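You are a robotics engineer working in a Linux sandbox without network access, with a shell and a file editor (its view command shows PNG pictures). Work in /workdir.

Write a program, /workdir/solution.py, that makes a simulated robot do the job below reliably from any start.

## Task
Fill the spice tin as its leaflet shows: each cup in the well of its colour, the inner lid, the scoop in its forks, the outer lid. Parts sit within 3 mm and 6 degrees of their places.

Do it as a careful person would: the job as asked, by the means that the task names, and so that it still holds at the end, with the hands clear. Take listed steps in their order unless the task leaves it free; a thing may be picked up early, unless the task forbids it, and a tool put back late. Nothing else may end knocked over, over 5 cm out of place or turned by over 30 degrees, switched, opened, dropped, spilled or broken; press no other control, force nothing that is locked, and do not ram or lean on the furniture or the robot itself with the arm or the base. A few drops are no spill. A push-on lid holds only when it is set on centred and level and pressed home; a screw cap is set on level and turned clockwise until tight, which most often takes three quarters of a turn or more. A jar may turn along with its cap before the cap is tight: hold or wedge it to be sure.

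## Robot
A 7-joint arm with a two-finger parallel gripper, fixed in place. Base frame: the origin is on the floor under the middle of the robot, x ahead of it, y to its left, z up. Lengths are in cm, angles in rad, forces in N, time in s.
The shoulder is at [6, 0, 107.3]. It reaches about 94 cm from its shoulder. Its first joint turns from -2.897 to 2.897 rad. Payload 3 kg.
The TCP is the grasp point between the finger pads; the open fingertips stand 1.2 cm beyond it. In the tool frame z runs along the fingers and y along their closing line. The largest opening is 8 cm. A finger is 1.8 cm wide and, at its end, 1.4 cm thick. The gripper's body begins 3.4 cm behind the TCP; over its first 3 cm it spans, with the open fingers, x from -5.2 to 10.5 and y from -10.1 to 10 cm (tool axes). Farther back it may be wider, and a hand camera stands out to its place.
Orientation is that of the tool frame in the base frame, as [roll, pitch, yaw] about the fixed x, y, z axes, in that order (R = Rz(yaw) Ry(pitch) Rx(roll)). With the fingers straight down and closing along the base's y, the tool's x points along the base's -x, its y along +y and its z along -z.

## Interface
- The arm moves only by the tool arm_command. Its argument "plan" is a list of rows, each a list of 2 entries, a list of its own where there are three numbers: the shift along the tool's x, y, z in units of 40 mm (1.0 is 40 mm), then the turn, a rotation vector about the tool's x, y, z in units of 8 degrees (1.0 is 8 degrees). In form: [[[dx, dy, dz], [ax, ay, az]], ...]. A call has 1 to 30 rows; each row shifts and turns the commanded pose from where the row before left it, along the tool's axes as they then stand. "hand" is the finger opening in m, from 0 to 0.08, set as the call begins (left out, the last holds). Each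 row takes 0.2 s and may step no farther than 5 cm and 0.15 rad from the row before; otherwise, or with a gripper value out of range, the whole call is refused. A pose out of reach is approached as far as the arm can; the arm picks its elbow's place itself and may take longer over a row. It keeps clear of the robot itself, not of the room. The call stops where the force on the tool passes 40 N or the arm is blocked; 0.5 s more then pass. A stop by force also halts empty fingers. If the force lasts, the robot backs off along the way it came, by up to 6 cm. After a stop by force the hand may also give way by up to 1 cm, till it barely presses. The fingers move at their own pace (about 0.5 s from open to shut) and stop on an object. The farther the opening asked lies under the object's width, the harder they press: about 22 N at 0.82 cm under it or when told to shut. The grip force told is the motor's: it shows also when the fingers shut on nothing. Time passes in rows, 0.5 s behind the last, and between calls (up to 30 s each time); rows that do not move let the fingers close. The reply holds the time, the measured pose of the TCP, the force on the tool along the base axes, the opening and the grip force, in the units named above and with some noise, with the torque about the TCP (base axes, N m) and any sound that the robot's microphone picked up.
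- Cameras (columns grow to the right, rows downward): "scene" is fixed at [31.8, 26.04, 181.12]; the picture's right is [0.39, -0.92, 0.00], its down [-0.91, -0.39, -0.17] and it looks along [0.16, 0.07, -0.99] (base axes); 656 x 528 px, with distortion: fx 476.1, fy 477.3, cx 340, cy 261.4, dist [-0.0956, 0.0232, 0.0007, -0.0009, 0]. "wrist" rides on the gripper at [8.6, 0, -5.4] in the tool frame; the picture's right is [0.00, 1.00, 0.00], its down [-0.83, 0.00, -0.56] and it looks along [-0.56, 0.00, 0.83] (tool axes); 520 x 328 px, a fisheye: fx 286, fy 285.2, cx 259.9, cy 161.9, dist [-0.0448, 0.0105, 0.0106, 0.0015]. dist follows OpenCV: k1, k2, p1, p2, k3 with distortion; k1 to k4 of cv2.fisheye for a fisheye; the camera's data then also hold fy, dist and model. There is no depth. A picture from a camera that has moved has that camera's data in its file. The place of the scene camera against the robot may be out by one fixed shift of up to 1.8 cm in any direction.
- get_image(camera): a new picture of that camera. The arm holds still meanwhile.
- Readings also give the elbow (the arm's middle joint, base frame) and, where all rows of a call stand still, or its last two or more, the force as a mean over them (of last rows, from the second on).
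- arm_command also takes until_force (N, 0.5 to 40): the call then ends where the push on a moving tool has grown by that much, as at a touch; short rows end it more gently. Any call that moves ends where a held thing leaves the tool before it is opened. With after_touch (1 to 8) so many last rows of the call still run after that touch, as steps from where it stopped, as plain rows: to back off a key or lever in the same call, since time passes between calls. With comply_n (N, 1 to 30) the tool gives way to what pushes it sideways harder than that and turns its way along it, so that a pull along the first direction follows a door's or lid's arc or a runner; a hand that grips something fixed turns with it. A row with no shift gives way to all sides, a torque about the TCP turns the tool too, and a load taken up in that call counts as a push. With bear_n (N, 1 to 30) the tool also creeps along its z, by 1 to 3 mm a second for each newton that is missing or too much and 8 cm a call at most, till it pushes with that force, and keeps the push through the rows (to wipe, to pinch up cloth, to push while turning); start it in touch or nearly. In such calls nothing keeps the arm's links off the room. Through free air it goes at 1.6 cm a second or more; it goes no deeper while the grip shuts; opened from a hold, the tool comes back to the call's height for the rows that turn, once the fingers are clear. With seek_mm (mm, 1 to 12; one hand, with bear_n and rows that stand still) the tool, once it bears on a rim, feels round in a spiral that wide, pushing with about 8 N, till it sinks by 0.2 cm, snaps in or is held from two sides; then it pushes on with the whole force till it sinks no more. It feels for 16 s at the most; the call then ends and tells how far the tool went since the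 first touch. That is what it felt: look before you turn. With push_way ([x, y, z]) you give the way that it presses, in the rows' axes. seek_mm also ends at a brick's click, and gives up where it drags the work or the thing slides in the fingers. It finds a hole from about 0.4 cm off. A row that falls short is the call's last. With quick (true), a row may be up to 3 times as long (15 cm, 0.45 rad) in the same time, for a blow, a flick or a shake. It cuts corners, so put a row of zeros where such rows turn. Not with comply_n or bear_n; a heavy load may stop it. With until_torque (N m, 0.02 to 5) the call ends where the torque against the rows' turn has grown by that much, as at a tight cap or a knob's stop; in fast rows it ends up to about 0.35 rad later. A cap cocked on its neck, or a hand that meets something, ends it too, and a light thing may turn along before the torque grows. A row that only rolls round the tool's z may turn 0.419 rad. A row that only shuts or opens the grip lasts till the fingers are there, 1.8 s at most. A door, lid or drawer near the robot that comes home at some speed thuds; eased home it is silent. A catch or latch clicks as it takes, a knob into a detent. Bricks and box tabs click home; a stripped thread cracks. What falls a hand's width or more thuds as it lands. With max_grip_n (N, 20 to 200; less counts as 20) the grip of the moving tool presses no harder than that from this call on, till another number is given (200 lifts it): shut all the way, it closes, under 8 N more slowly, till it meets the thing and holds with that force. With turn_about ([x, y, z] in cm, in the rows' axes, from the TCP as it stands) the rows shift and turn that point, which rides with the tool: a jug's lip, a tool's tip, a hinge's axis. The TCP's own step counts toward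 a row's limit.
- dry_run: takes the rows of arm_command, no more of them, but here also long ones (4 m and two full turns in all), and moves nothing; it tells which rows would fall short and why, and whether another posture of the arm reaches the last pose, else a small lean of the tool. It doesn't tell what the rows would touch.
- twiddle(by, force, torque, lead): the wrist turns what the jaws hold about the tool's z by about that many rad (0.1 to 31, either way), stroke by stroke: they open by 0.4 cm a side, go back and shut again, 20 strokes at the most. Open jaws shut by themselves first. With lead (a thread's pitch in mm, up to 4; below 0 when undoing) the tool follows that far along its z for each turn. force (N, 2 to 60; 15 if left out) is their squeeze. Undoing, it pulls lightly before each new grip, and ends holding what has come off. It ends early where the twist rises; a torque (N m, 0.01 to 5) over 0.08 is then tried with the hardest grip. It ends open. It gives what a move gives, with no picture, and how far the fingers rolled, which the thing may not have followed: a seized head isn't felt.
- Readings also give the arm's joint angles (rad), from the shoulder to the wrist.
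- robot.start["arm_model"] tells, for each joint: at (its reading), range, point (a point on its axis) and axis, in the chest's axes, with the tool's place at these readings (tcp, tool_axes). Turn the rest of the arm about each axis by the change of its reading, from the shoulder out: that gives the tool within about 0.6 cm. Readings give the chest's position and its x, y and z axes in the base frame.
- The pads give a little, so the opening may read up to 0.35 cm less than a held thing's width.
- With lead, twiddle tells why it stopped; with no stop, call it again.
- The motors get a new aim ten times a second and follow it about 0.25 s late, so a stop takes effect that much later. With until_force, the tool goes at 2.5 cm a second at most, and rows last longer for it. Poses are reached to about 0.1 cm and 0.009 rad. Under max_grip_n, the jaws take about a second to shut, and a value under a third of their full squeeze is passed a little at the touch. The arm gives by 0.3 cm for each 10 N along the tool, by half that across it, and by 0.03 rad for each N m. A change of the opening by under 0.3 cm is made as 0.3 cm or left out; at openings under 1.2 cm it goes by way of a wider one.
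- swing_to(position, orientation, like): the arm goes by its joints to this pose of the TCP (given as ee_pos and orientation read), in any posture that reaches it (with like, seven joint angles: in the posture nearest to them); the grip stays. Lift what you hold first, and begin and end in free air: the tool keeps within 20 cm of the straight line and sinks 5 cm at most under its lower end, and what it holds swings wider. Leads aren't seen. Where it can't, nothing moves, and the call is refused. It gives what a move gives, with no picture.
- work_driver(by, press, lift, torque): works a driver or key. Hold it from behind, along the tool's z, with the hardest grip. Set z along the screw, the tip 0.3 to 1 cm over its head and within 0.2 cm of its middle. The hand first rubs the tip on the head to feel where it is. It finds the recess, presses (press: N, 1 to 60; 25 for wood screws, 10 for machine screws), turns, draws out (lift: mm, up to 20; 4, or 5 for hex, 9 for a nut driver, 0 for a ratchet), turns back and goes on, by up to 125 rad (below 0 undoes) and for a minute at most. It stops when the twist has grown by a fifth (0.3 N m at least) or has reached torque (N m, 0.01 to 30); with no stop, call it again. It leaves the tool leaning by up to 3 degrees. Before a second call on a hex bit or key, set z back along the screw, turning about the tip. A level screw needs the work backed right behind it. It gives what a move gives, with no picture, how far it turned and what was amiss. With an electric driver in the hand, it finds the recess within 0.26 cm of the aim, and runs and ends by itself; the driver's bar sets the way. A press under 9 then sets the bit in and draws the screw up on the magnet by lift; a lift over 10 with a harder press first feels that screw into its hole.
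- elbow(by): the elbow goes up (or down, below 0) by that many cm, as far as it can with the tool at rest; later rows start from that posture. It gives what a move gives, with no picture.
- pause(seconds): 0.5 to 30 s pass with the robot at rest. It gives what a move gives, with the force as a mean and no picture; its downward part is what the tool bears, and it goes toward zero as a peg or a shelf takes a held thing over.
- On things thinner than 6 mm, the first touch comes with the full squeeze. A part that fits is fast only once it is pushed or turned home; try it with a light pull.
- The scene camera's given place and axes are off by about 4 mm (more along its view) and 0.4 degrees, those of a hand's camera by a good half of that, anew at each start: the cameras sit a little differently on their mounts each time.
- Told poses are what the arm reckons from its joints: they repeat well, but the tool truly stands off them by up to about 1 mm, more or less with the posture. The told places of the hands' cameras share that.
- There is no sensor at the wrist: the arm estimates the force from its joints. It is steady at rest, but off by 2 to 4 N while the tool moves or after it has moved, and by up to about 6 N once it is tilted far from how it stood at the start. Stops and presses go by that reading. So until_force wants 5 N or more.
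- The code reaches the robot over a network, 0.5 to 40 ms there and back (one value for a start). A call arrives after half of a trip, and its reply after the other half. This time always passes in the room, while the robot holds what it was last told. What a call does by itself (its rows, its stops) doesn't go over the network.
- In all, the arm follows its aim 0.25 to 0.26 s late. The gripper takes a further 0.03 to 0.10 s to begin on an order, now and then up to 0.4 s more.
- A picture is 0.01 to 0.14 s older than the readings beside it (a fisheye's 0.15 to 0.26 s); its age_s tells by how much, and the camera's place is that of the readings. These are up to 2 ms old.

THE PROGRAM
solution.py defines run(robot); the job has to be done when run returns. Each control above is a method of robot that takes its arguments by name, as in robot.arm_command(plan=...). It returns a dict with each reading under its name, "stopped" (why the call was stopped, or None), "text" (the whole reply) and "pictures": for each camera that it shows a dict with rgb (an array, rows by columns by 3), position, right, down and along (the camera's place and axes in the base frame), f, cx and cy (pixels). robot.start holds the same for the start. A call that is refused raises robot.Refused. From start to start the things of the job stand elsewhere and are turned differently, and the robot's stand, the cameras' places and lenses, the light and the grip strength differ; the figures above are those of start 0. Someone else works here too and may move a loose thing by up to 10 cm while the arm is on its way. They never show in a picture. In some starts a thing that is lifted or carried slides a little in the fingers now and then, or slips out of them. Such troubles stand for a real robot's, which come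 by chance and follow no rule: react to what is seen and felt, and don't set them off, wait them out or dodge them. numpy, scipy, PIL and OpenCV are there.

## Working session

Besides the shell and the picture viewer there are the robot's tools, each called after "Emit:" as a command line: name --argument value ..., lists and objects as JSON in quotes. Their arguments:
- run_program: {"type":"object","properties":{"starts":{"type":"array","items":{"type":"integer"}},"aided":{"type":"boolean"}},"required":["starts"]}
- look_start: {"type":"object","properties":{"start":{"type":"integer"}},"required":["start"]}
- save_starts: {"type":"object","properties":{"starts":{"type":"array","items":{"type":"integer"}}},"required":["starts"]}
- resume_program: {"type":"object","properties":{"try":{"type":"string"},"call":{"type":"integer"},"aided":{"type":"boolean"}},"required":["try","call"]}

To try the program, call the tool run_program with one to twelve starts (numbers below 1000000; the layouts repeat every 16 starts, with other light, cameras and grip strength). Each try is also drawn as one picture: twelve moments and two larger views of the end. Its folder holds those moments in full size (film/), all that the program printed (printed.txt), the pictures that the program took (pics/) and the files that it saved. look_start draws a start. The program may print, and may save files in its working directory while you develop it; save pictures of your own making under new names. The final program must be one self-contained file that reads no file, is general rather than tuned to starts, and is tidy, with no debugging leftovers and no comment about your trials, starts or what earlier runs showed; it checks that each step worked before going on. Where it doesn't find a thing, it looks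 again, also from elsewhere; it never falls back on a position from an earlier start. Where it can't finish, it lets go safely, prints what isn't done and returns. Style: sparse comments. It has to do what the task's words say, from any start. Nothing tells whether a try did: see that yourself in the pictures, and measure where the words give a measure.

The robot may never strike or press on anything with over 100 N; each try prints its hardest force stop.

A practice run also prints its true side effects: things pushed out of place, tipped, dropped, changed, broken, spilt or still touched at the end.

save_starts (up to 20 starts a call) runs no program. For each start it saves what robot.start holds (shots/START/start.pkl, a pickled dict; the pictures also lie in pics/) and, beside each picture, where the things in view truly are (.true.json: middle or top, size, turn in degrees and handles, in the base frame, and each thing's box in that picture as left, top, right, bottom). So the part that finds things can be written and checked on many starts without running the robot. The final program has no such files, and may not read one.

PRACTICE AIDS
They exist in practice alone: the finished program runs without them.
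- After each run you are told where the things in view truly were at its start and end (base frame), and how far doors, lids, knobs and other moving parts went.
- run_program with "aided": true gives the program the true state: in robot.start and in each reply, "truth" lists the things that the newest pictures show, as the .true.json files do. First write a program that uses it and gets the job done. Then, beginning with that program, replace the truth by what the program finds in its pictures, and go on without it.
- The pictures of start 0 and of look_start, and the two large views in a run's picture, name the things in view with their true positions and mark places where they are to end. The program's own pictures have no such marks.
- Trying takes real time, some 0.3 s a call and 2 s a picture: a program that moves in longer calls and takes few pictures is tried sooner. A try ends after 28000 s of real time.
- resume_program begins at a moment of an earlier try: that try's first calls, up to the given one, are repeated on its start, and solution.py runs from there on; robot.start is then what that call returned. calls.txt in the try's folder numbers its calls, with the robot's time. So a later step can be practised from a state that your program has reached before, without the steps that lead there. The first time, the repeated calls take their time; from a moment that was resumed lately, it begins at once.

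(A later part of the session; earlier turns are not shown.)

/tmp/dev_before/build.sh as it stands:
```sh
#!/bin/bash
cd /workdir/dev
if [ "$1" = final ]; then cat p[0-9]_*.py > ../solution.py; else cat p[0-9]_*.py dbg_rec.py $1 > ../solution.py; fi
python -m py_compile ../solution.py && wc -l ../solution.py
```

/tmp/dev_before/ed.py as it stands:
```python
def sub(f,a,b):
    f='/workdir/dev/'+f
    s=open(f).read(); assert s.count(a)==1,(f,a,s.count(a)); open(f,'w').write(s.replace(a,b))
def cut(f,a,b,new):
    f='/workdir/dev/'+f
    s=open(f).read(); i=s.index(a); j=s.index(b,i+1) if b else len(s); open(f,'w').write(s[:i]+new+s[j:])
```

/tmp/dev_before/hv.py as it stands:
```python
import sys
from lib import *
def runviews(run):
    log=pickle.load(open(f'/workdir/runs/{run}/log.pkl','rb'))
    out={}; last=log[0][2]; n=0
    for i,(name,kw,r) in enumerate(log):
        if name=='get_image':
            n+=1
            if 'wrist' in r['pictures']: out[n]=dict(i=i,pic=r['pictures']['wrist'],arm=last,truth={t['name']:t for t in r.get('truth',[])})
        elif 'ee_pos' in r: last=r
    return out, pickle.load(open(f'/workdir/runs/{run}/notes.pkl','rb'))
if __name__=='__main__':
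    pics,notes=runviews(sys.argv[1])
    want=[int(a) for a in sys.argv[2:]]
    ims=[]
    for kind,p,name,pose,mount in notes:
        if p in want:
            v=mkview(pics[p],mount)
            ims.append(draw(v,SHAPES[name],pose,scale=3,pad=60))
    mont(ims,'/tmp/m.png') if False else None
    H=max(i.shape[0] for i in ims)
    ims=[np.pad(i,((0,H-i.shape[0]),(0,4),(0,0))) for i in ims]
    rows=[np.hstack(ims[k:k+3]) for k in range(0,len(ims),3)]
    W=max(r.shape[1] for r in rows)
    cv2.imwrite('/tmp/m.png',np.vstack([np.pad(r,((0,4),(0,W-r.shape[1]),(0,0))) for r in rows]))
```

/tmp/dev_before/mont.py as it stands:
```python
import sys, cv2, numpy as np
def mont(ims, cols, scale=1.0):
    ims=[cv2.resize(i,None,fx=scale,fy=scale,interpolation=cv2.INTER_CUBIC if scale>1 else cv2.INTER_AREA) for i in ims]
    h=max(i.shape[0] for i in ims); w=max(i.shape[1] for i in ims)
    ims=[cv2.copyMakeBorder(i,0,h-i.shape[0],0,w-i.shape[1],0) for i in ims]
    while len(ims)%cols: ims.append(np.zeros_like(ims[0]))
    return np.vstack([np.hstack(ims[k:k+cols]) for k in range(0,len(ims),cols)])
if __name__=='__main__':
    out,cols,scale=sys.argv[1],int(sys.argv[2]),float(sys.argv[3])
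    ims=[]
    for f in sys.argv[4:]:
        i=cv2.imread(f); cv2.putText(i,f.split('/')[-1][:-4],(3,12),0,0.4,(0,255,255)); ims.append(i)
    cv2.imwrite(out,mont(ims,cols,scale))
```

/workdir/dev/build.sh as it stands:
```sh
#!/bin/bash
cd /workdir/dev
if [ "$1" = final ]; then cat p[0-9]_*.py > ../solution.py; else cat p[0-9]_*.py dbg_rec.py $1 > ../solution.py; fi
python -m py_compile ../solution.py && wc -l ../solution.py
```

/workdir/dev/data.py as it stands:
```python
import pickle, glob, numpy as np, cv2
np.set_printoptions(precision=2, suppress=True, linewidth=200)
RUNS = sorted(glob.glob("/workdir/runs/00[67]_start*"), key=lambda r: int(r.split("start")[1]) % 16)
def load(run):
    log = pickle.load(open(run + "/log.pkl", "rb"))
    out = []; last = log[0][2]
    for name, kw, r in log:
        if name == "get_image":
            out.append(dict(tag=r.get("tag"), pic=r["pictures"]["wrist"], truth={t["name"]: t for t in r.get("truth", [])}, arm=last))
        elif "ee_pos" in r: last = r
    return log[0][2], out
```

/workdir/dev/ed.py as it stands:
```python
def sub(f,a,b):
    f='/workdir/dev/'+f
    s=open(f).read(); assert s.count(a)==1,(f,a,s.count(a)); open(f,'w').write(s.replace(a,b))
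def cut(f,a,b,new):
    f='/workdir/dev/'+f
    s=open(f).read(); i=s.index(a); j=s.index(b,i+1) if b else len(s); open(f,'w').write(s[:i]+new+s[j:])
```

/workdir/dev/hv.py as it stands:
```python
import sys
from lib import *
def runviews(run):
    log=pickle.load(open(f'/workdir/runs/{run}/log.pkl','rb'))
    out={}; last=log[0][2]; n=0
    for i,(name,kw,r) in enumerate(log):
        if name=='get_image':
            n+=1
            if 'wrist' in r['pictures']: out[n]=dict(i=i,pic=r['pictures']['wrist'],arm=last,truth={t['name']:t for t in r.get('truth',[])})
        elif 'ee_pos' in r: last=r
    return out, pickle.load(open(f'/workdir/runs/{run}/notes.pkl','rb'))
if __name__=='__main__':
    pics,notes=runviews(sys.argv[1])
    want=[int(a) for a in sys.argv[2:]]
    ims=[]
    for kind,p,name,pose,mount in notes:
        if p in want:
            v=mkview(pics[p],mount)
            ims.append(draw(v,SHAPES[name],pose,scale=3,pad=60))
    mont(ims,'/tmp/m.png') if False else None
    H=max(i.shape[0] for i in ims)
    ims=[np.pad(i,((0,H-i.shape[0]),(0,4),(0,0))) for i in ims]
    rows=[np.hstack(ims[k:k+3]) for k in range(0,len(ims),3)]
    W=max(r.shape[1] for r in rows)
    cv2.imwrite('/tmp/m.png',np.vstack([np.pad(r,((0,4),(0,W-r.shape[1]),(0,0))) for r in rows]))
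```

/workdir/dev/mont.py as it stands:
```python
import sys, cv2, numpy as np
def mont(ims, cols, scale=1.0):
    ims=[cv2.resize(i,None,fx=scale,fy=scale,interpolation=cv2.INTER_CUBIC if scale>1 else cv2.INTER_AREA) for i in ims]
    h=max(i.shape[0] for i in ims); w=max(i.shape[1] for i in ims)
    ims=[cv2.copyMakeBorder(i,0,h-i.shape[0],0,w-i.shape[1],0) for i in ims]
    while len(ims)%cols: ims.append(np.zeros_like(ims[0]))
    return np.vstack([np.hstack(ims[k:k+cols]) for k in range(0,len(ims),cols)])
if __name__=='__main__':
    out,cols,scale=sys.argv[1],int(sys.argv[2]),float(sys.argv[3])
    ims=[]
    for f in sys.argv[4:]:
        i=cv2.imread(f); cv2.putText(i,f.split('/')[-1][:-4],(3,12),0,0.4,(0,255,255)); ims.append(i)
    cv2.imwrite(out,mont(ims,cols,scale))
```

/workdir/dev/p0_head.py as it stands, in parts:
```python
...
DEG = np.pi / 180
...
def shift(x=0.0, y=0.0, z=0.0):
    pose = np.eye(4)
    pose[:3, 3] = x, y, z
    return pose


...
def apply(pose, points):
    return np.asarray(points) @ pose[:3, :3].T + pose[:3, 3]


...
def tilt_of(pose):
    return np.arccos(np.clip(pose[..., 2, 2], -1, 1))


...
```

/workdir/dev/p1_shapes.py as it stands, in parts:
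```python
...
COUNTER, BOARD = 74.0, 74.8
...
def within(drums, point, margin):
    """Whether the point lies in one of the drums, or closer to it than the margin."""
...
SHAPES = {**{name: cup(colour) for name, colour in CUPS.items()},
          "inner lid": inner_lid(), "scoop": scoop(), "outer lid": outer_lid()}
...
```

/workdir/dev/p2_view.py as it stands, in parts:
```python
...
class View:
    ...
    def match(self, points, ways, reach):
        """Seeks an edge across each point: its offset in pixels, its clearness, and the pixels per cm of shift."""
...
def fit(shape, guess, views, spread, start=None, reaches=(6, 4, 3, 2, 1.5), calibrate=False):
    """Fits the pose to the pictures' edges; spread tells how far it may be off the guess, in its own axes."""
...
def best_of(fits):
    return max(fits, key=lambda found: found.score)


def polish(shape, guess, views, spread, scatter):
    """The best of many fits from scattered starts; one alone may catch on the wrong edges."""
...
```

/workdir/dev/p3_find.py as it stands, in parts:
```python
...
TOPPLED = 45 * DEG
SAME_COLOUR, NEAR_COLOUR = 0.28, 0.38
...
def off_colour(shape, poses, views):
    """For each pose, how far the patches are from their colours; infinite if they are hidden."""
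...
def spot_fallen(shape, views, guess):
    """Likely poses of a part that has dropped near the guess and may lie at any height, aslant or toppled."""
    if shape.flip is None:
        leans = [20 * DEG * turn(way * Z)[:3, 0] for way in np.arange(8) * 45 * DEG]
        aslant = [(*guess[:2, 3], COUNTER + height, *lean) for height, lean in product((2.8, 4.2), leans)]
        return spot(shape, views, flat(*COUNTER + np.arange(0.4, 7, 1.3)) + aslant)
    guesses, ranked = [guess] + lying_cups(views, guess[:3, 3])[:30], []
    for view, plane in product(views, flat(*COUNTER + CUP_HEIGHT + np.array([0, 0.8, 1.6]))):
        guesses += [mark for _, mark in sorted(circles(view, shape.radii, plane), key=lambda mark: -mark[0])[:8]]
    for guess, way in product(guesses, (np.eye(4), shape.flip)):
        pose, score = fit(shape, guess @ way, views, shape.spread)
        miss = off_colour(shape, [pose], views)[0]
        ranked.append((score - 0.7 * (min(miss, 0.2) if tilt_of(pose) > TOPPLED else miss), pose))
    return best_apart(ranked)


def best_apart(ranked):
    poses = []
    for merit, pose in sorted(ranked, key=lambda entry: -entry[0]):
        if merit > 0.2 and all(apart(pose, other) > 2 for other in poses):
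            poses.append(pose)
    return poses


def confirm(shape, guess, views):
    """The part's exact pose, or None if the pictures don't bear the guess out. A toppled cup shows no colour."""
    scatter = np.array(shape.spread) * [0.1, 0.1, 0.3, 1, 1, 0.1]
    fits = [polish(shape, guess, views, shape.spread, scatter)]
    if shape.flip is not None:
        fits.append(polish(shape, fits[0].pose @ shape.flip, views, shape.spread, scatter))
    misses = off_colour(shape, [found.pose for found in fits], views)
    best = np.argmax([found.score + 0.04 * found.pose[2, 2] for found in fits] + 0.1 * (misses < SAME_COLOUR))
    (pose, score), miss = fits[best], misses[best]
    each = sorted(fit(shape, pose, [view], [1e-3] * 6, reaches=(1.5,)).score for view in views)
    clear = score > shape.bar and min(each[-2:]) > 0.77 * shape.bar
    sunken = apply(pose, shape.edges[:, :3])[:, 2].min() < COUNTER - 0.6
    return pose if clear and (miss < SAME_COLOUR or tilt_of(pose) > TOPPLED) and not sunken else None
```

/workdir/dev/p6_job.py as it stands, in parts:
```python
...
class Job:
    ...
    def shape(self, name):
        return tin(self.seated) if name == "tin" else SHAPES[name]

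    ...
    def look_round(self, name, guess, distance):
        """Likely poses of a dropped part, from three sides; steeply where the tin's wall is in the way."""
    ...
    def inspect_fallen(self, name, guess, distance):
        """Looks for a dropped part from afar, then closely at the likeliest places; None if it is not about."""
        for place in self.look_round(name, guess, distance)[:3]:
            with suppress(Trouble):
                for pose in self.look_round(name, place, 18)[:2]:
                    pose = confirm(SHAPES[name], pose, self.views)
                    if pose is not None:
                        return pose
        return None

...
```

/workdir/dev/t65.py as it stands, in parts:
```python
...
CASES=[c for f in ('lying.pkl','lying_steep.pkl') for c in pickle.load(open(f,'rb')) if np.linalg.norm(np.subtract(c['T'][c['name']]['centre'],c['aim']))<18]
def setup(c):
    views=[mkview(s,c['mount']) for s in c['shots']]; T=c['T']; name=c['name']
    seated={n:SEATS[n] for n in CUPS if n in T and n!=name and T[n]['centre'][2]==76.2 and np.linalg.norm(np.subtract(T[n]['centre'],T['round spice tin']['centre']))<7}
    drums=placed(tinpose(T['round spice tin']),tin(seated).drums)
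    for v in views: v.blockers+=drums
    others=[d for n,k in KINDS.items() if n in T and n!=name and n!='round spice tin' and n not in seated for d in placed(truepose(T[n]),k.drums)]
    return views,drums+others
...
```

View /tmp/m.png

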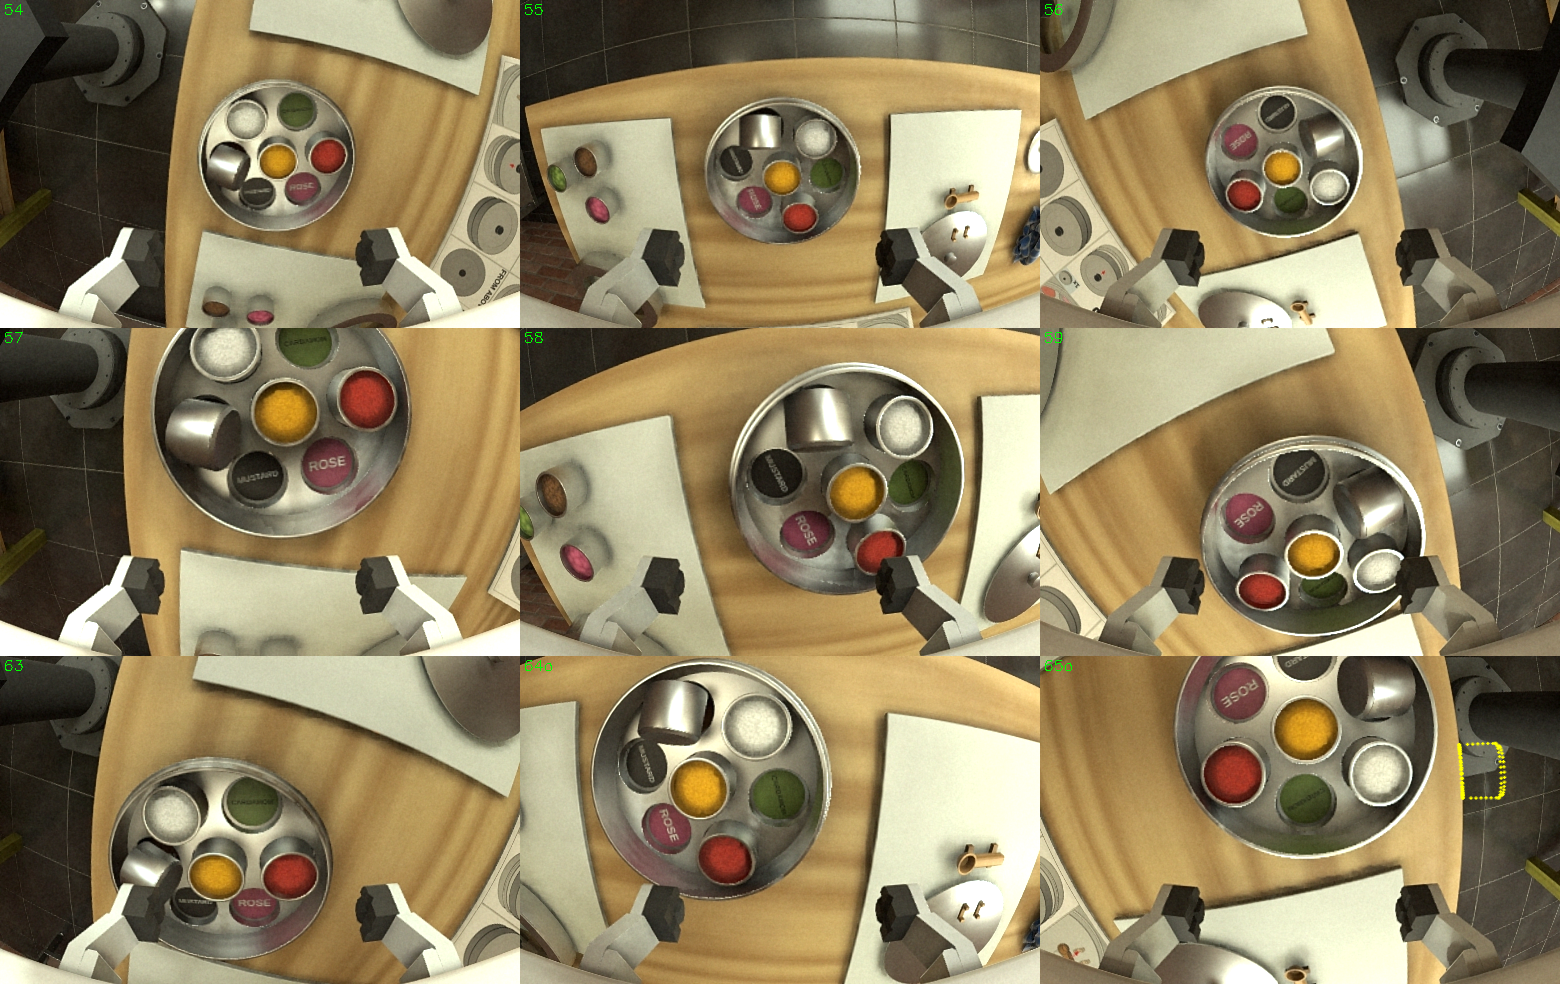

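```bash
cd /workdir/dev; cat lib.py | head -60; cat t66.py | head -60; ls -t t*.py | head -8
```

```text
import glob as _g, os as _os
for _f in sorted(_g.glob("/workdir/dev/p[0-9]_*.py")):
    exec(compile(open(_f).read(), _f, "exec"))
from data import *
from mont import mont
def tool_of(r): return shift(*r["ee_pos"]) @ turn(Rotation.from_euler("xyz", r["orientation"]).as_rotvec())
def mkview(s, mount):
    v = View(s["pic"], mount, placed(tool_of(s["arm"]), finger_drums(s["arm"]["finger_gap"]))); v.rgb = s["pic"]["rgb"]; return v
def draw(v, shape, pose, scale=3, crop=True, gain=1.0, pad=20):
    im = cv2.resize(np.clip(v.rgb[..., ::-1] * float(gain), 0, 255).astype(np.uint8), None, fx=scale, fy=scale, interpolation=cv2.INTER_CUBIC)
    P, _ = v.outline(shape, pose)
    if not len(P): return im[:10,:10]
    uv = (v.project(P) + 0.5) * scale - 0.5
    for u in uv: cv2.circle(im, tuple(np.round(u * 16).astype(int)), 16, (0, 255, 255), -1, cv2.LINE_AA, 4)
    if crop:
        lo = np.maximum(uv.min(0) - pad, 0).astype(int); hi = (uv.max(0) + pad).astype(int)
        im = im[lo[1]:hi[1], lo[0]:hi[0]]
    return im
def tinpose(t): return shift(*t["centre"][:2], t["foot_top_z"][0]) @ turn(t["yaw"] * DEG * Z)
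KINDS = {"round spice tin": tin({}), **{("wooden spice scoop" if n == "scoop" else n): k for n, k in SHAPES.items()}}
def truepose(t):
    n = t["name"]; yaw = turn(t["yaw"] * DEG * Z)
    if n.endswith("cup"): return shift(*t["centre"]) @ shift(z=1.8)
    if "scoop" in n: return shift(*t["centre"]) @ yaw @ shift(2.21)
    return shift(*t["centre"]) @ shift(z=-t["size"][2] / 2) @ yaw
from t65 import *
ims=[]
for c in CASES:
    if (c['run'],c['ps'][0]) not in [('021_start12',22),('034_start40',206),('034_start40',150),('031_start39',17),('031_start40',18),('034_start38',66)]: continue
    t=c['T'][c['name']]; views,drums=setup(c); sh=SHAPES[c['name']]
    d=lambda p: np.linalg.norm(apply(p,-1.8*Z)-t['centre'])
    L=lying_cups(views,np.array([*c['aim'][:2],78.4])); k=next((i for i,p in enumerate(L) if d(p)<1.2),None)
    print(c['run'],c['ps'],t['tilt'],'rank',k,len(L))
    if k is None: continue
    for way in (np.eye(4),sh.flip):
        p,s=fit(sh,L[k]@way,views,sh.spread); print(f"   score {s:.2f} d {d(p):.2f} tilt {tilt_of(p)/DEG:.0f} miss {off_colour(sh,[p],views)[0]:.2f}",[round(float(off_colour(sh,[p],[v])[0]),2) for v in views], within(drums,apply(p,-1.8*Z),1))
    for v in views:
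        u=v.project(np.array([t['centre']]))[0].astype(int); im=np.pad(v.rgb,((70,70),(70,70),(0,0)))[u[1]:u[1]+140,u[0]:u[0]+140,::-1]
        ims.append(cv2.resize(im,None,fx=1.8,fy=1.8))
cv2.imwrite('/tmp/m.png',mont(ims,6))
t67.py
tiltput.py
t66.py
t65.py
t64.py
t63.py
t62.py
t61.py
```

```bash
cd /workdir/dev; cat t65.py; cat lv0.py | head -50; ls -la *.pkl /workdir/*.pkl /workdir/data* 2>/dev/null; ls -la ../runs/*/log.pkl | awk '{print $5/1e6, $9}' | tail -40
```

```text
import os; os.environ['OMP_NUM_THREADS']='1'; os.environ['OPENBLAS_NUM_THREADS']='1'
from hv import *
import time
from multiprocessing import Pool
CASES=[c for f in ('lying.pkl','lying_steep.pkl') for c in pickle.load(open(f,'rb')) if np.linalg.norm(np.subtract(c['T'][c['name']]['centre'],c['aim']))<18]
def setup(c):
    views=[mkview(s,c['mount']) for s in c['shots']]; T=c['T']; name=c['name']
    seated={n:SEATS[n] for n in CUPS if n in T and n!=name and T[n]['centre'][2]==76.2 and np.linalg.norm(np.subtract(T[n]['centre'],T['round spice tin']['centre']))<7}
    drums=placed(tinpose(T['round spice tin']),tin(seated).drums)
    for v in views: v.blockers+=drums
    others=[d for n,k in KINDS.items() if n in T and n!=name and n!='round spice tin' and n not in seated for d in placed(truepose(T[n]),k.drums)]
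    return views,drums+others
def ev(c):
    t=c['T'][c['name']]
    views,drums=setup(c); t0=time.time(); sh=SHAPES[c['name']]
    L=spot_fallen(sh,views,shift(*c['aim'][:2],78.4))
    L=[p for p in L if not within(drums,apply(p,-1.8*Z),1)]
    d=lambda p: np.linalg.norm(apply(p,-1.8*Z)-t['centre'])
    k=next((i for i,p in enumerate(L) if d(p)<1),None)
    dist=np.linalg.norm(views[1].eye-c['aim'])
    s=f"{c['run']} {c['ps'][0]} n{len(views)} {c['name'][:6]} tilt {t['tilt']} dist {dist:.0f} {time.time()-t0:.0f}s rank {k}/{len(L)} "+(f"d {d(L[k]):.2f}" if k is not None else "")
    if dist<25:
        for p in L[:2]:
            q=confirm(sh,p,views); sc=max(fit(sh,x,views,sh.spread).score for x in (p,p@sh.flip))
            s+=f" => ({sc:.2f}) "+("NONE" if q is None else f"d {d(q):.2f} tilt {tilt_of(q)/DEG:.0f}")
            if q is not None: break
    return s
if __name__=='__main__':
    with Pool(2) as p:
        for s in p.imap(ev,CASES):
            if s: print(s,flush=True)
_LEVEL = False
-rw-r--r-- 1 agent agent 20663342 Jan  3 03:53 lying_steep.pkl
28.3418 ../runs/023_start38/log.pkl
33.5465 ../runs/023_start40/log.pkl
32.5222 ../runs/024_start44/log.pkl
24.9868 ../runs/026_start38/log.pkl
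27.065 ../runs/026_start42/log.pkl
27.5669 ../runs/026_start44/log.pkl
38.0761 ../runs/027_start44/log.pkl
39.3005 ../runs/028_start38/log.pkl
32.7281 ../runs/030_start33/log.pkl
37.5086 ../runs/030_start36/log.pkl
37.535 ../runs/030_start37/log.pkl
30.3228 ../runs/033_start32/log.pkl
37.0714 ../runs/033_start34/log.pkl
38.1354 ../runs/033_start35/log.pkl
31.8896 ../runs/033_start37/log.pkl
14.6474 ../runs/035_start33/log.pkl
14.6398 ../runs/035_start36/log.pkl
16.2159 ../runs/035_start39/log.pkl
14.6436 ../runs/035_start41/log.pkl
19.9012 ../runs/035_start42/log.pkl
13.0611 ../runs/035_start47/log.pkl
14.6734 ../runs/036_start33/log.pkl
14.6426 ../runs/036_start36/log.pkl
17.2876 ../runs/036_start39/log.pkl
14.67 ../runs/036_start41/log.pkl
19.9223 ../runs/036_start42/log.pkl
13.0688 ../runs/036_start47/log.pkl
6.75272 ../runs/037_start50/log.pkl
76.4502 ../runs/038_start36/log.pkl
100.504 ../runs/038_start39/log.pkl
92.6214 ../runs/038_start41/log.pkl
56.3815 ../runs/038_start42/log.pkl
33.9704 ../runs/039_start33/log.pkl
20.4133 ../runs/039_start39/log.pkl
31.3106 ../runs/039_start41/log.pkl
47.5328 ../runs/039_start42/log.pkl
79.1352 ../runs/040_start38/log.pkl
46.0521 ../runs/040_start39/log.pkl
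112.023 ../runs/040_start40/log.pkl
44.5565 ../runs/040_start41/log.pkl
```

```bash
cd /workdir/dev; cat > t68.py <<'E'
from hv import *
import re
for run in ['038_start36','038_start39','038_start41','038_start42','039_start33','039_start41','039_start42','040_start38','040_start40','040_start39','040_start41']:
    pics,notes=runviews(run); mount=notes[0][4]
    TT={};T={}
    for n in sorted(pics): T={**T,**pics[n]['truth']}; TT[n]=T
    prev=0; out=[]; seen=set()
    for l in open(f'/workdir/runs/{run}/debug.txt'):
        m=re.match(r'\[(\d+) p(\d+)\] (.*)',l)
        if not m or m[3].startswith(('swing','SOUND')): continue
        p=int(m[2]); f=re.match(r'fallen (.*? cup)',m[3])
        if f and (p-prev)%3==0:
            for a in range(prev+1,p,3):
                shots=[pics[k] for k in (a,a+1,a+2)]
                A=np.zeros((3,3));b=np.zeros(3)
                for s in shots:
                    d=np.array(s['pic']['along']); P=np.eye(3)-np.outer(d,d); A+=P; b+=P@s['pic']['position']
                aim=np.linalg.solve(A,b); t=TT[a+2][f[1]]
                key=(tuple(np.round(aim/1.5)),tuple(np.round(t['centre'])),round(np.linalg.norm(aim-shots[1]['pic']['position'])/3))
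                if key in seen: continue
                seen.add(key)
                out.append(dict(run=run,ps=(a,a+1,a+2),shots=[{k:v for k,v in s.items() if k!='truth'} for s in shots],mount=mount,T=TT[a+2],name=f[1],aim=aim))
        prev=p
    print(run,len(out)); pickle.dump(out,open(f'fallen_{run}.pkl','wb'))
E
python t68.py; sed -i "s/for f in ('lying.pkl','lying_steep.pkl')/for f in sorted(glob.glob('fallen_*.pkl'))+['lying_steep.pkl']/; s/^import time/import time,glob/" t65.py; time python t65.py
```

```text
038_start36 8
038_start39 17
038_start41 17
038_start42 7
039_start33 3
039_start41 5
039_start42 5
040_start38 9
040_start40 21
040_start39 2
040_start41 0
038_start36 18 n3 cardam tilt 90 dist 32 14s rank 0/1 d 0.16
038_start36 21 n3 cardam tilt 90 dist 20 14s rank 0/3 d 0.05 => (0.57) d 0.05 tilt 90
038_start36 39 n3 cardam tilt 90 dist 32 10s rank 0/3 d 0.04
038_start36 42 n3 cardam tilt 90 dist 20 10s rank 0/1 d 0.04 => (0.54) d 0.04 tilt 90
038_start36 63 n3 rose p tilt 90 dist 32 11s rank 0/4 d 0.06
038_start36 66 n3 rose p tilt 90 dist 20 10s rank 0/3 d 0.07 => (0.50) d 0.07 tilt 90
038_start36 76 n3 rose p tilt 90 dist 32 11s rank 0/3 d 0.04
038_start36 103 n3 rose p tilt 90 dist 32 12s rank 0/2 d 0.08
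038_start39 24 n3 cardam tilt 90 dist 32 10s rank 0/2 d 0.11
038_start39 27 n3 cardam tilt 90 dist 20 9s rank 0/4 d 0.10 => (0.47) d 0.10 tilt 90
038_start39 45 n3 cardam tilt 90 dist 32 10s rank 0/4 d 0.12
038_start39 63 n3 cardam tilt 91 dist 32 10s rank 0/2 d 0.06
038_start39 66 n3 cardam tilt 91 dist 20 9s rank 0/3 d 0.07 => (0.47) d 0.09 tilt 91
038_start39 80 n3 cardam tilt 91 dist 32 10s rank 0/3 d 0.06
038_start39 83 n3 cardam tilt 91 dist 20 10s rank 0/3 d 0.08 => (0.48) d 0.08 tilt 91
038_start39 98 n3 cardam tilt 91 dist 32 11s rank 0/2 d 0.07
038_start39 101 n3 cardam tilt 91 dist 20 10s rank 0/3 d 0.09 => (0.56) d 0.09 tilt 91
038_start39 116 n3 cardam tilt 90 dist 32 10s rank 0/2 d 0.03
038_start39 119 n3 cardam tilt 90 dist 20 10s rank 0/2 d 0.04 => (0.51) d 0.04 tilt 90
038_start39 134 n3 cardam tilt 91 dist 32 10s rank 0/2 d 0.10
038_start39 137 n3 cardam tilt 91 dist 20 10s rank 0/3 d 0.10 => (0.51) d 0.10 tilt 91
038_start39 152 n3 cardam tilt 91 dist 32 11s rank 0/2 d 0.08
038_start39 155 n3 cardam tilt 91 dist 20 10s rank 0/2 d 0.09 => (0.46) d 0.09 tilt 90
038_start39 170 n3 cardam tilt 90 dist 32 11s rank 0/2 d 0.11
038_start39 173 n3 cardam tilt 90 dist 20 11s rank 0/3 d 0.10 => (0.52) d 0.11 tilt 90
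038_start41 24 n3 cumin  tilt 90 dist 32 11s rank 0/3 d 0.05
038_start41 27 n3 cumin  tilt 90 dist 20 10s rank 0/2 d 0.08 => (0.57) d 0.08 tilt 90
038_start41 37 n3 cumin  tilt 90 dist 31 11s rank 0/3 d 0.09
038_start41 55 n3 cumin  tilt 90 dist 31 11s rank 0/2 d 0.09
038_start41 58 n3 cumin  tilt 90 dist 20 10s rank 0/3 d 0.05 => (0.46) NONE => (0.42) NONE
038_start41 61 n3 cumin  tilt 90 dist 20 10s rank 0/1 d 0.05 => (0.48) d 0.05 tilt 90
038_start41 76 n3 cumin  tilt 90 dist 32 11s rank 0/2 d 0.07
038_start41 79 n3 cumin  tilt 90 dist 20 11s rank 0/2 d 0.09 => (0.51) d 0.09 tilt 90
038_start41 93 n3 cumin  tilt 90 dist 32 12s rank 0/2 d 0.09
038_start41 111 n3 cumin  tilt 91 dist 32 12s rank 0/5 d 0.04
038_start41 114 n3 cumin  tilt 91 dist 20 11s rank 0/2 d 0.05 => (0.49) d 0.05 tilt 90
038_start41 128 n3 cumin  tilt 91 dist 32 11s rank 0/5 d 0.04
038_start41 146 n3 cumin  tilt 90 dist 32 12s rank 0/3 d 0.05
038_start41 149 n3 cumin  tilt 90 dist 20 13s rank 0/2 d 0.06 => (0.52) d 0.06 tilt 90
038_start41 164 n3 cumin  tilt 90 dist 32 11s rank 0/6 d 0.07
038_start41 170 n3 cumin  tilt 90 dist 20 10s rank 0/2 d 0.04 => (0.49) d 0.04 tilt 90
038_start42 24 n3 turmer tilt 90 dist 32 13s rank 0/2 d 0.06
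038_start42 27 n3 turmer tilt 90 dist 20 11s rank 0/3 d 0.08 => (0.58) d 0.08 tilt 90
038_start42 41 n3 turmer tilt 90 dist 32 10s rank 0/3 d 0.07
038_start42 65 n3 cumin  tilt 90 dist 32 11s rank 0/3 d 0.09
038_start42 68 n3 cumin  tilt 90 dist 20 10s rank 0/2 d 0.06 => (0.54) d 0.06 tilt 90
038_start42 89 n3 rose p tilt 90 dist 32 11s rank 0/3 d 0.09
038_start42 92 n3 rose p tilt 90 dist 20 10s rank 0/3 d 0.08 => (0.55) d 0.08 tilt 89
039_start33 18 n3 turmer tilt 90 dist 32 14s rank 0/2 d 0.06
039_start33 21 n3 turmer tilt 90 dist 20 12s rank 0/2 d 0.06 => (0.61) d 0.06 tilt 90
039_start33 30 n3 turmer tilt 90 dist 32 11s rank 0/4 d 0.05
039_start41 24 n3 cumin  tilt 90 dist 32 11s rank 0/3 d 0.03
039_start41 27 n3 cumin  tilt 90 dist 20 9s rank 0/1 d 0.05 => (0.50) d 0.05 tilt 90
039_start41 32 n3 cumin  tilt 90 dist 32 11s rank 0/6 d 0.05
039_start41 41 n3 cumin  tilt 90 dist 31 11s rank 0/3 d 0.02
039_start41 44 n3 cumin  tilt 90 dist 20 10s rank 0/2 d 0.02 => (0.54) d 0.02 tilt 90
039_start42 36 n3 cumin  tilt 90 dist 32 11s rank 0/3 d 0.11
039_start42 39 n3 cumin  tilt 90 dist 20 9s rank 0/2 d 0.10 => (0.53) d 0.10 tilt 90
039_start42 48 n3 cumin  tilt 90 dist 32 12s rank 0/2 d 0.12
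039_start42 72 n3 rose p tilt 90 dist 32 11s rank 0/3 d 0.08
039_start42 75 n3 rose p tilt 90 dist 20 11s rank 0/2 d 0.09 => (0.57) d 0.09 tilt 89
040_start38 54 n3 mustar tilt 109 dist 32 13s rank None/3 
040_start38 57 n3 mustar tilt 109 dist 20 10s rank 0/3 d 0.17 => (0.50) NONE => (0.37) NONE
040_start38 60 n3 mustar tilt 109 dist 20 10s rank None/2  => (0.42) NONE => (0.41) NONE
040_start38 63 n3 mustar tilt 109 dist 20 11s rank None/3  => (0.61) d 11.25 tilt 120
040_start38 67 n3 mustar tilt 109 dist 32 11s rank None/0 
040_start38 104 n3 mustar tilt 109 dist 47 14s rank None/3 
040_start38 147 n3 mustar tilt 109 dist 24 11s rank None/0 
040_start39 24 n3 turmer tilt 39 dist 32 12s rank 4/6 d 0.66
040_start39 27 n3 turmer tilt 39 dist 20 10s rank 0/3 d 0.73 => (0.39) d 0.07 tilt 39
040_start40 24 n3 turmer tilt 96 dist 32 12s rank 2/6 d 0.07
040_start40 27 n3 turmer tilt 96 dist 20 11s rank 1/2 d 0.31 => (0.42) NONE => (0.45) NONE
040_start40 30 n3 turmer tilt 96 dist 20 9s rank 2/3 d 0.32 => (0.45) NONE => (0.36) NONE
040_start40 37 n3 turmer tilt 96 dist 32 10s rank None/0 
040_start40 40 n3 turmer tilt 96 dist 20 9s rank 0/6 d 0.07 => (0.46) d 0.07 tilt 95
040_start40 46 n3 turmer tilt 90 dist 32 9s rank 0/4 d 0.06
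040_start40 49 n3 turmer tilt 90 dist 20 8s rank 0/2 d 0.07 => (0.50) d 0.06 tilt 90
040_start40 58 n3 turmer tilt 90 dist 32 9s rank 0/3 d 0.06
040_start40 130 n3 cardam tilt 87 dist 32 13s rank None/1 
040_start40 133 n3 cardam tilt 87 dist 20 10s rank 0/5 d 0.09 => (0.49) d 0.08 tilt 87
040_start40 136 n3 cardam tilt 87 dist 32 15s rank 1/4 d 0.10
040_start40 139 n3 cardam tilt 87 dist 20 10s rank None/5  => (0.56) NONE => (0.55) NONE
040_start40 142 n3 cardam tilt 87 dist 20 11s rank 0/3 d 0.09 => (0.42) NONE => (0.39) NONE
040_start40 145 n3 cardam tilt 87 dist 20 11s rank 0/3 d 0.08 => (0.49) d 0.08 tilt 86
040_start40 158 n3 cardam tilt 87 dist 46 23s rank None/2 
040_start40 168 n3 cardam tilt 87 dist 20 11s rank 0/3 d 0.09 => (0.48) d 0.09 tilt 86
031_start38 75 n2 rose p tilt 47 dist 18 8s rank 1/2 d 0.41 => (0.40) NONE => (0.52) d 0.19 tilt 47
031_start38 80 n2 rose p tilt 47 dist 18 7s rank 0/2 d 0.44 => (0.75) d 0.24 tilt 47
031_start38 86 n2 rose p tilt 47 dist 18 7s rank 0/2 d 0.21 => (0.77) d 0.21 tilt 47
031_start39 15 n2 turmer tilt 66 dist 18 6s rank 0/3 d 0.10 => (0.46) d 0.09 tilt 66
031_start39 31 n2 turmer tilt 66 dist 18 6s rank 0/3 d 0.15 => (0.45) d 0.10 tilt 67
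031_start39 34 n2 turmer tilt 66 dist 18 5s rank 0/2 d 0.05 => (0.51) d 0.05 tilt 66
031_start40 15 n2 turmer tilt 70 dist 18 5s rank 0/3 d 0.09 => (0.50) d 0.10 tilt 71
031_start40 18 n2 turmer tilt 70 dist 17 5s rank None/0 
031_start40 20 n2 turmer tilt 70 dist 17 6s rank None/7  => (0.46) NONE => (0.36) NONE
031_start41 21 n2 chilli tilt 67 dist 17 6s rank 0/2 d 0.30 => (0.47) NONE => (0.40) NONE
031_start41 37 n2 chilli tilt 67 dist 17 6s rank 0/2 d 0.50 => (0.40) NONE => (0.48) d 0.20 tilt 67
031_start41 40 n2 chilli tilt 67 dist 17 5s rank 0/3 d 0.25 => (0.48) d 0.25 tilt 63
034_start38 51 n2 mustar tilt 87 dist 18 6s rank 0/4 d 0.21 => (0.57) d 0.21 tilt 87
034_start38 97 n2 mustar tilt 87 dist 18 6s rank 0/3 d 0.24 => (0.52) d 0.24 tilt 88
034_start40 141 n2 cardam tilt 88 dist 18 7s rank 0/2 d 0.07 => (0.48) d 0.07 tilt 88
034_start40 160 n2 cardam tilt 88 dist 18 6s rank 0/2 d 0.08 => (0.48) d 0.09 tilt 88
034_start40 188 n2 cardam tilt 88 dist 18 6s rank 0/2 d 0.05 => (0.50) d 0.04 tilt 88
034_start41 27 n2 chilli tilt 67 dist 17 6s rank 0/2 d 0.17 => (0.55) d 0.17 tilt 66
034_start41 40 n2 chilli tilt 67 dist 17 6s rank 0/2 d 0.47 => (0.34) d 0.15 tilt 66
034_start41 43 n2 chilli tilt 67 dist 17 6s rank 0/2 d 0.28 => (0.46) d 0.19 tilt 67
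real	9m30.619s
user	17m55.379s
sys	0m48.119s
```

```bash
cd /workdir/dev; cat > t69.py <<'E'
from t65 import *
def ev(c):
    t=c['T'][c['name']]
    views,drums=setup(c); sh=SHAPES[c['name']]
    if np.linalg.norm(views[1].eye-c['aim'])>25: return
    L=spot_fallen(sh,views,shift(*c['aim'][:2],78.4))
    L=[p for p in L if not within(drums,apply(p,-1.8*Z),1)]
    d=lambda p: np.linalg.norm(apply(p,-1.8*Z)-t['centre'])
    s=f"{c['run']} {c['ps'][0]} tilt {t['tilt']}"; out=[]
    for g in L[:3]:
        scatter = np.array(sh.spread) * [0.1, 0.1, 0.3, 1, 1, 0.1]
        f=polish(sh,g,views,sh.spread,scatter); f=best_of([f,polish(sh,f.pose@sh.flip,views,sh.spread,scatter)])
        each=[fit(sh,f.pose,[v],[1e-3]*6,reaches=(1.5,)).score for v in views]
        low=fit(sh._replace(edges=sh.edges[sh.edges[:,2]<-0.1]),f.pose,views,[1e-3]*6,reaches=(1.5,)).score
        s+=f"\n     d {d(f.pose):5.2f} off aim {np.linalg.norm(apply(f.pose,-1.8*Z)[:2]-c['aim'][:2]):4.1f} tilt {tilt_of(f.pose)/DEG:.0f} score {f.score:.2f} each {np.round(each,2)} low {low:.2f} zmin {apply(f.pose,sh.edges[:,:3])[:,2].min():.1f}"
    return s
if __name__=='__main__':
    with Pool(2) as p:
        for s in p.imap(ev,[c for c in CASES if c['run'].startswith(('040','039')) or (c['run'],c['ps'][0])==('038_start41',58)]):
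            if s: print(s,flush=True)
E
time python t69.py
```

```text
038_start41 58 tilt 90
     d  0.05 off aim  1.8 tilt 90 score 0.46 each [0.49 0.54 0.34] low 0.41 zmin 74.0
     d 18.49 off aim 20.4 tilt 6 score 0.43 each [0.39 0.   0.43] low 0.51 zmin 74.8
     d  0.05 off aim  1.8 tilt 90 score 0.46 each [0.49 0.56 0.34] low 0.41 zmin 74.0
039_start33 21 tilt 90
     d  0.06 off aim  1.8 tilt 90 score 0.61 each [0.61 0.59 0.63] low 0.59 zmin 74.8
     d  0.06 off aim  1.8 tilt 90 score 0.61 each [0.61 0.59 0.63] low 0.59 zmin 74.8
039_start41 27 tilt 90
     d  0.05 off aim  1.8 tilt 90 score 0.51 each [0.5  0.5  0.52] low 0.47 zmin 74.1
039_start41 44 tilt 90
     d  0.02 off aim  1.9 tilt 90 score 0.54 each [0.57 0.44 0.58] low 0.50 zmin 74.0
     d  0.02 off aim  1.9 tilt 90 score 0.54 each [0.58 0.44 0.58] low 0.51 zmin 74.0
039_start42 39 tilt 90
     d  0.10 off aim  1.8 tilt 90 score 0.53 each [0.52 0.59 0.48] low 0.50 zmin 74.9
     d  0.10 off aim  1.8 tilt 90 score 0.53 each [0.51 0.59 0.48] low 0.50 zmin 74.9
039_start42 75 tilt 90
     d  0.09 off aim  1.9 tilt 89 score 0.57 each [0.58 0.52 0.6 ] low 0.55 zmin 74.8
     d  0.09 off aim  1.9 tilt 90 score 0.57 each [0.57 0.51 0.59] low 0.54 zmin 74.8
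040_start38 57 tilt 109
     d  0.16 off aim  5.2 tilt 108 score 0.51 each [0.53 0.49 0.5 ] low 0.50 zmin 74.4
     d 10.42 off aim 11.0 tilt 12 score 0.40 each [0.48 0.38 0.35] low 0.20 zmin 71.2
     d  0.16 off aim  5.2 tilt 108 score 0.51 each [0.53 0.48 0.51] low 0.50 zmin 74.4
040_start38 60 tilt 109
     d 10.83 off aim  9.7 tilt 6 score 0.46 each [0.5  0.48 0.42] low 0.40 zmin 71.4
     d  6.84 off aim  6.5 tilt 3 score 0.65 each [0.5  0.79 0.62] low 0.32 zmin 70.9
040_start38 63 tilt 109
     d 11.25 off aim 14.8 tilt 120 score 0.61 each [0.63 0.   0.6 ] low 0.22 zmin 74.8
     d  6.06 off aim 11.7 tilt 177 score 0.49 each [0.51 0.44 0.58] low 0.52 zmin 72.1
     d  0.24 off aim 10.5 tilt 108 score 0.58 each [0.57 0.56 0.62] low 0.56 zmin 74.4
040_start38 147 tilt 109
040_start39 27 tilt 39
     d  0.07 off aim  1.0 tilt 39 score 0.58 each [0.61 0.57 0.55] low 0.41 zmin 74.4
     d 10.67 off aim  9.2 tilt 4 score 0.48 each [0.49 0.49 0.42] low 0.18 zmin 70.9
     d 24.59 off aim 24.2 tilt 144 score 0.60 each [0.   0.56 0.  ] low 0.59 zmin 75.6
040_start40 27 tilt 96
     d 12.54 off aim 10.5 tilt 27 score 0.45 each [0.66 0.4  0.31] low 0.52 zmin 71.7
     d  0.06 off aim  5.9 tilt 96 score 0.45 each [0.43 0.43 0.47] low 0.41 zmin 74.4
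040_start40 30 tilt 96
     d  6.91 off aim  6.0 tilt 12 score 0.46 each [0.34 0.45 0.56] low 0.38 zmin 71.7
     d 10.72 off aim 10.4 tilt 14 score 0.40 each [0.47 0.39 0.33] low 0.31 zmin 70.8
     d  0.08 off aim 10.1 tilt 96 score 0.48 each [0.42 0.49 0.5 ] low 0.46 zmin 74.5
040_start40 40 tilt 96
     d  0.07 off aim  1.8 tilt 95 score 0.46 each [0.43 0.4  0.56] low 0.43 zmin 74.5
     d 14.15 off aim 15.7 tilt 83 score 0.42 each [0.18 0.61 0.  ] low 0.15 zmin 72.2
     d 12.62 off aim 10.5 tilt 30 score 0.44 each [0.66 0.31 0.26] low 0.08 zmin 71.3
040_start40 49 tilt 90
     d  0.06 off aim  1.8 tilt 90 score 0.50 each [0.44 0.57 0.47] low 0.43 zmin 74.8
     d  0.06 off aim  1.8 tilt 90 score 0.50 each [0.44 0.57 0.47] low 0.43 zmin 74.8
040_start40 133 tilt 87
     d  0.08 off aim  9.5 tilt 87 score 0.50 each [0.47 0.51 0.51] low 0.47 zmin 74.6
     d 13.32 off aim 13.4 tilt 112 score 0.49 each [0.41 0.12 0.69] low 0.20 zmin 73.9
     d 15.04 off aim 12.0 tilt 112 score 0.43 each [0.4  0.11 0.55] low 0.22 zmin 74.3
040_start40 139 tilt 87
     d 15.16 off aim 14.7 tilt 116 score 0.59 each [0.65 0.11 0.6 ] low 0.25 zmin 71.7
     d 18.19 off aim 13.7 tilt 116 score 0.58 each [0.63 0.   0.51] low 0.24 zmin 72.9
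     d 20.97 off aim 14.5 tilt 116 score 0.51 each [0.57 0.2  0.48] low 0.25 zmin 74.3
040_start40 142 tilt 87
     d  0.10 off aim  1.9 tilt 86 score 0.43 each [0.47 0.39 0.41] low 0.40 zmin 74.6
     d 13.66 off aim 12.8 tilt 83 score 0.39 each [0.15 0.61 0.22] low 0.15 zmin 73.4
     d  0.10 off aim  1.9 tilt 86 score 0.43 each [0.46 0.39 0.42] low 0.41 zmin 74.6
040_start40 145 tilt 87
     d  0.08 off aim 10.3 tilt 86 score 0.50 each [0.44 0.55 0.49] low 0.48 zmin 74.6
     d  0.09 off aim 10.3 tilt 86 score 0.49 each [0.43 0.55 0.48] low 0.48 zmin 74.6
     d 10.47 off aim 10.9 tilt 24 score 0.39 each [0.5  0.38 0.29] low 0.29 zmin 71.5
040_start40 168 tilt 87
     d  0.09 off aim  1.9 tilt 86 score 0.48 each [0.5  0.51 0.42] low 0.49 zmin 74.6
     d 13.61 off aim 14.5 tilt 89 score 0.43 each [0.18 0.63 0.  ] low 0.18 zmin 73.5
     d  0.09 off aim  1.9 tilt 86 score 0.48 each [0.51 0.51 0.43] low 0.50 zmin 74.6
real	2m7.810s
user	3m58.148s
sys	0m8.731s
```

```bash
cd /workdir/dev; python - <<'E'
from ed import *
f='p3_find.py'
sub(f,'''        miss = off_colour(shape, [pose], views)[0]
        ranked.append((score - 0.7 * (min(miss, 0.2) if tilt_of(pose) > TOPPLED else miss), pose))
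    return best_apart(ranked)
''','''        if not sunken(shape, pose):
            miss = off_colour(shape, [pose], views)[0]
            ranked.append((score - 0.7 * (min(miss, 0.2) if tilt_of(pose) > TOPPLED else miss), pose))
    return best_apart(ranked)


def sunken(shape, pose):
    return apply(pose, shape.edges[:, :3])[:, 2].min() < COUNTER - 0.6
''')
s=open(f).read(); i=s.index('def confirm(')
s=s[:i]+'''def confirm(shape, guess, views):
    """The part's exact pose, or None unless its colour and two views bear the guess out.

    A toppled cup shows no colour, so it takes all the views.
    """
    scatter = np.array(shape.spread) * [0.1, 0.1, 0.3, 1, 1, 0.1]
    fits = [polish(shape, guess, views, shape.spread, scatter)]
    if shape.flip is not None:
        fits.append(polish(shape, fits[0].pose @ shape.flip, views, shape.spread, scatter))
    poses, scores = map(np.array, zip(*fits))
    matching = (off_colour(shape, poses, views) < SAME_COLOUR) & (scores > shape.bar)
    best = np.argmax(scores + 0.04 * poses[:, 2, 2] + 0.1 * matching)
    pose = poses[best]
    agreeing = sum(fit(shape, pose, [view], [1e-3] * 6, reaches=(1.5,)).score > 0.77 * shape.bar for view in views)
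    if tilt_of(pose) > TOPPLED:
        sure = scores[best] > shape.bar and agreeing == len(views)
    else:
        sure = matching[best] and agreeing >= min(len(views), 2)
    return pose if sure and not sunken(shape, pose) else None
'''
open(f,'w').write(s)
E
sed -i 's/for s in p.imap(ev,CASES):/for s in p.imap(ev,[c for c in CASES if c["run"].startswith(tuple(sys.argv[1:]))]):/' t65.py; time python t65.py 040 031 034
```

```text
040_start38 54 n3 mustar tilt 109 dist 32 14s rank None/1 
040_start38 57 n3 mustar tilt 109 dist 20 12s rank 0/2 d 0.17 => (0.50) d 0.16 tilt 108
040_start38 60 n3 mustar tilt 109 dist 20 12s rank None/0 
040_start38 63 n3 mustar tilt 109 dist 20 11s rank None/2  => (0.61) NONE => (0.31) d 0.24 tilt 108
040_start38 67 n3 mustar tilt 109 dist 32 12s rank None/0 
040_start38 104 n3 mustar tilt 109 dist 47 13s rank None/3 
040_start38 147 n3 mustar tilt 109 dist 24 9s rank None/0 
040_start39 24 n3 turmer tilt 39 dist 32 10s rank 0/1 d 0.66
040_start39 27 n3 turmer tilt 39 dist 20 9s rank 0/2 d 0.73 => (0.39) d 0.07 tilt 39
040_start40 24 n3 turmer tilt 96 dist 32 11s rank 0/2 d 0.07
040_start40 27 n3 turmer tilt 96 dist 20 10s rank 0/1 d 0.31 => (0.45) NONE
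040_start40 30 n3 turmer tilt 96 dist 20 10s rank 0/1 d 0.32 => (0.42) d 0.08 tilt 96
040_start40 37 n3 turmer tilt 96 dist 32 12s rank None/0 
040_start40 40 n3 turmer tilt 96 dist 20 11s rank 0/4 d 0.07 => (0.46) d 0.07 tilt 95
040_start40 46 n3 turmer tilt 90 dist 32 10s rank 0/4 d 0.06
040_start40 49 n3 turmer tilt 90 dist 20 9s rank 0/2 d 0.07 => (0.50) d 0.06 tilt 90
040_start40 58 n3 turmer tilt 90 dist 32 11s rank 0/3 d 0.06
040_start40 130 n3 cardam tilt 87 dist 32 15s rank None/0 
040_start40 133 n3 cardam tilt 87 dist 20 11s rank 0/5 d 0.09 => (0.49) d 0.08 tilt 87
040_start40 136 n3 cardam tilt 87 dist 32 14s rank 0/2 d 0.10
040_start40 139 n3 cardam tilt 87 dist 20 11s rank None/4  => (0.55) NONE => (0.48) NONE
040_start40 142 n3 cardam tilt 87 dist 20 10s rank 0/3 d 0.09 => (0.42) NONE => (0.39) NONE
040_start40 145 n3 cardam tilt 87 dist 20 11s rank 0/2 d 0.08 => (0.49) d 0.08 tilt 86
040_start40 158 n3 cardam tilt 87 dist 46 22s rank None/0 
040_start40 168 n3 cardam tilt 87 dist 20 12s rank 0/3 d 0.09 => (0.48) d 0.09 tilt 86
031_start38 75 n2 rose p tilt 47 dist 18 7s rank 1/2 d 0.41 => (0.40) NONE => (0.52) d 0.19 tilt 47
031_start38 80 n2 rose p tilt 47 dist 18 6s rank 0/2 d 0.44 => (0.75) d 0.24 tilt 47
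031_start38 86 n2 rose p tilt 47 dist 18 7s rank 0/2 d 0.21 => (0.77) d 0.21 tilt 47
031_start39 15 n2 turmer tilt 66 dist 18 6s rank 0/3 d 0.10 => (0.46) d 0.09 tilt 66
031_start39 31 n2 turmer tilt 66 dist 18 6s rank 0/2 d 0.15 => (0.45) d 0.10 tilt 67
031_start39 34 n2 turmer tilt 66 dist 18 6s rank 0/2 d 0.05 => (0.51) d 0.05 tilt 66
031_start40 15 n2 turmer tilt 70 dist 18 6s rank 0/2 d 0.09 => (0.50) d 0.10 tilt 71
031_start40 18 n2 turmer tilt 70 dist 17 6s rank None/0 
031_start40 20 n2 turmer tilt 70 dist 17 5s rank None/3  => (0.46) NONE => (0.35) NONE
031_start41 21 n2 chilli tilt 67 dist 17 5s rank 0/2 d 0.30 => (0.47) NONE => (0.40) NONE
031_start41 37 n2 chilli tilt 67 dist 17 5s rank 0/2 d 0.50 => (0.40) NONE => (0.48) d 0.20 tilt 67
031_start41 40 n2 chilli tilt 67 dist 17 5s rank 0/3 d 0.25 => (0.48) d 0.25 tilt 63
034_start38 51 n2 mustar tilt 87 dist 18 6s rank 0/3 d 0.21 => (0.57) d 0.21 tilt 87
034_start38 97 n2 mustar tilt 87 dist 18 6s rank 0/3 d 0.24 => (0.52) d 0.24 tilt 88
034_start40 141 n2 cardam tilt 88 dist 18 6s rank 0/2 d 0.07 => (0.48) d 0.07 tilt 88
034_start40 160 n2 cardam tilt 88 dist 18 6s rank 0/2 d 0.08 => (0.48) d 0.09 tilt 88
034_start40 188 n2 cardam tilt 88 dist 18 6s rank 0/2 d 0.05 => (0.50) d 0.04 tilt 88
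034_start41 27 n2 chilli tilt 67 dist 17 5s rank 0/2 d 0.17 => (0.55) d 0.17 tilt 66
034_start41 40 n2 chilli tilt 67 dist 17 6s rank 0/2 d 0.47 => (0.34) d 0.15 tilt 66
034_start41 43 n2 chilli tilt 67 dist 17 5s rank 0/2 d 0.28 => (0.46) d 0.19 tilt 67
real	3m46.120s
user	6m56.774s
sys	0m25.872s
```

```bash
cd /workdir/dev; python - <<'E'
from ed import *
sub('p6_job.py','''        for place in self.look_round(name, guess, distance)[:3]:
''','''        for place in self.look_round(name, guess, distance)[:2] + [guess]:
''')
E
cp p?_*.py bak/ctx7/; ./build.sh; rm -f ../runs/03[5-8]_*/log.pkl; df -h /workdir | tail -1
```

```text
1400 ../solution.py
/dev/vda        252G  3.6G   78G   5% /
```

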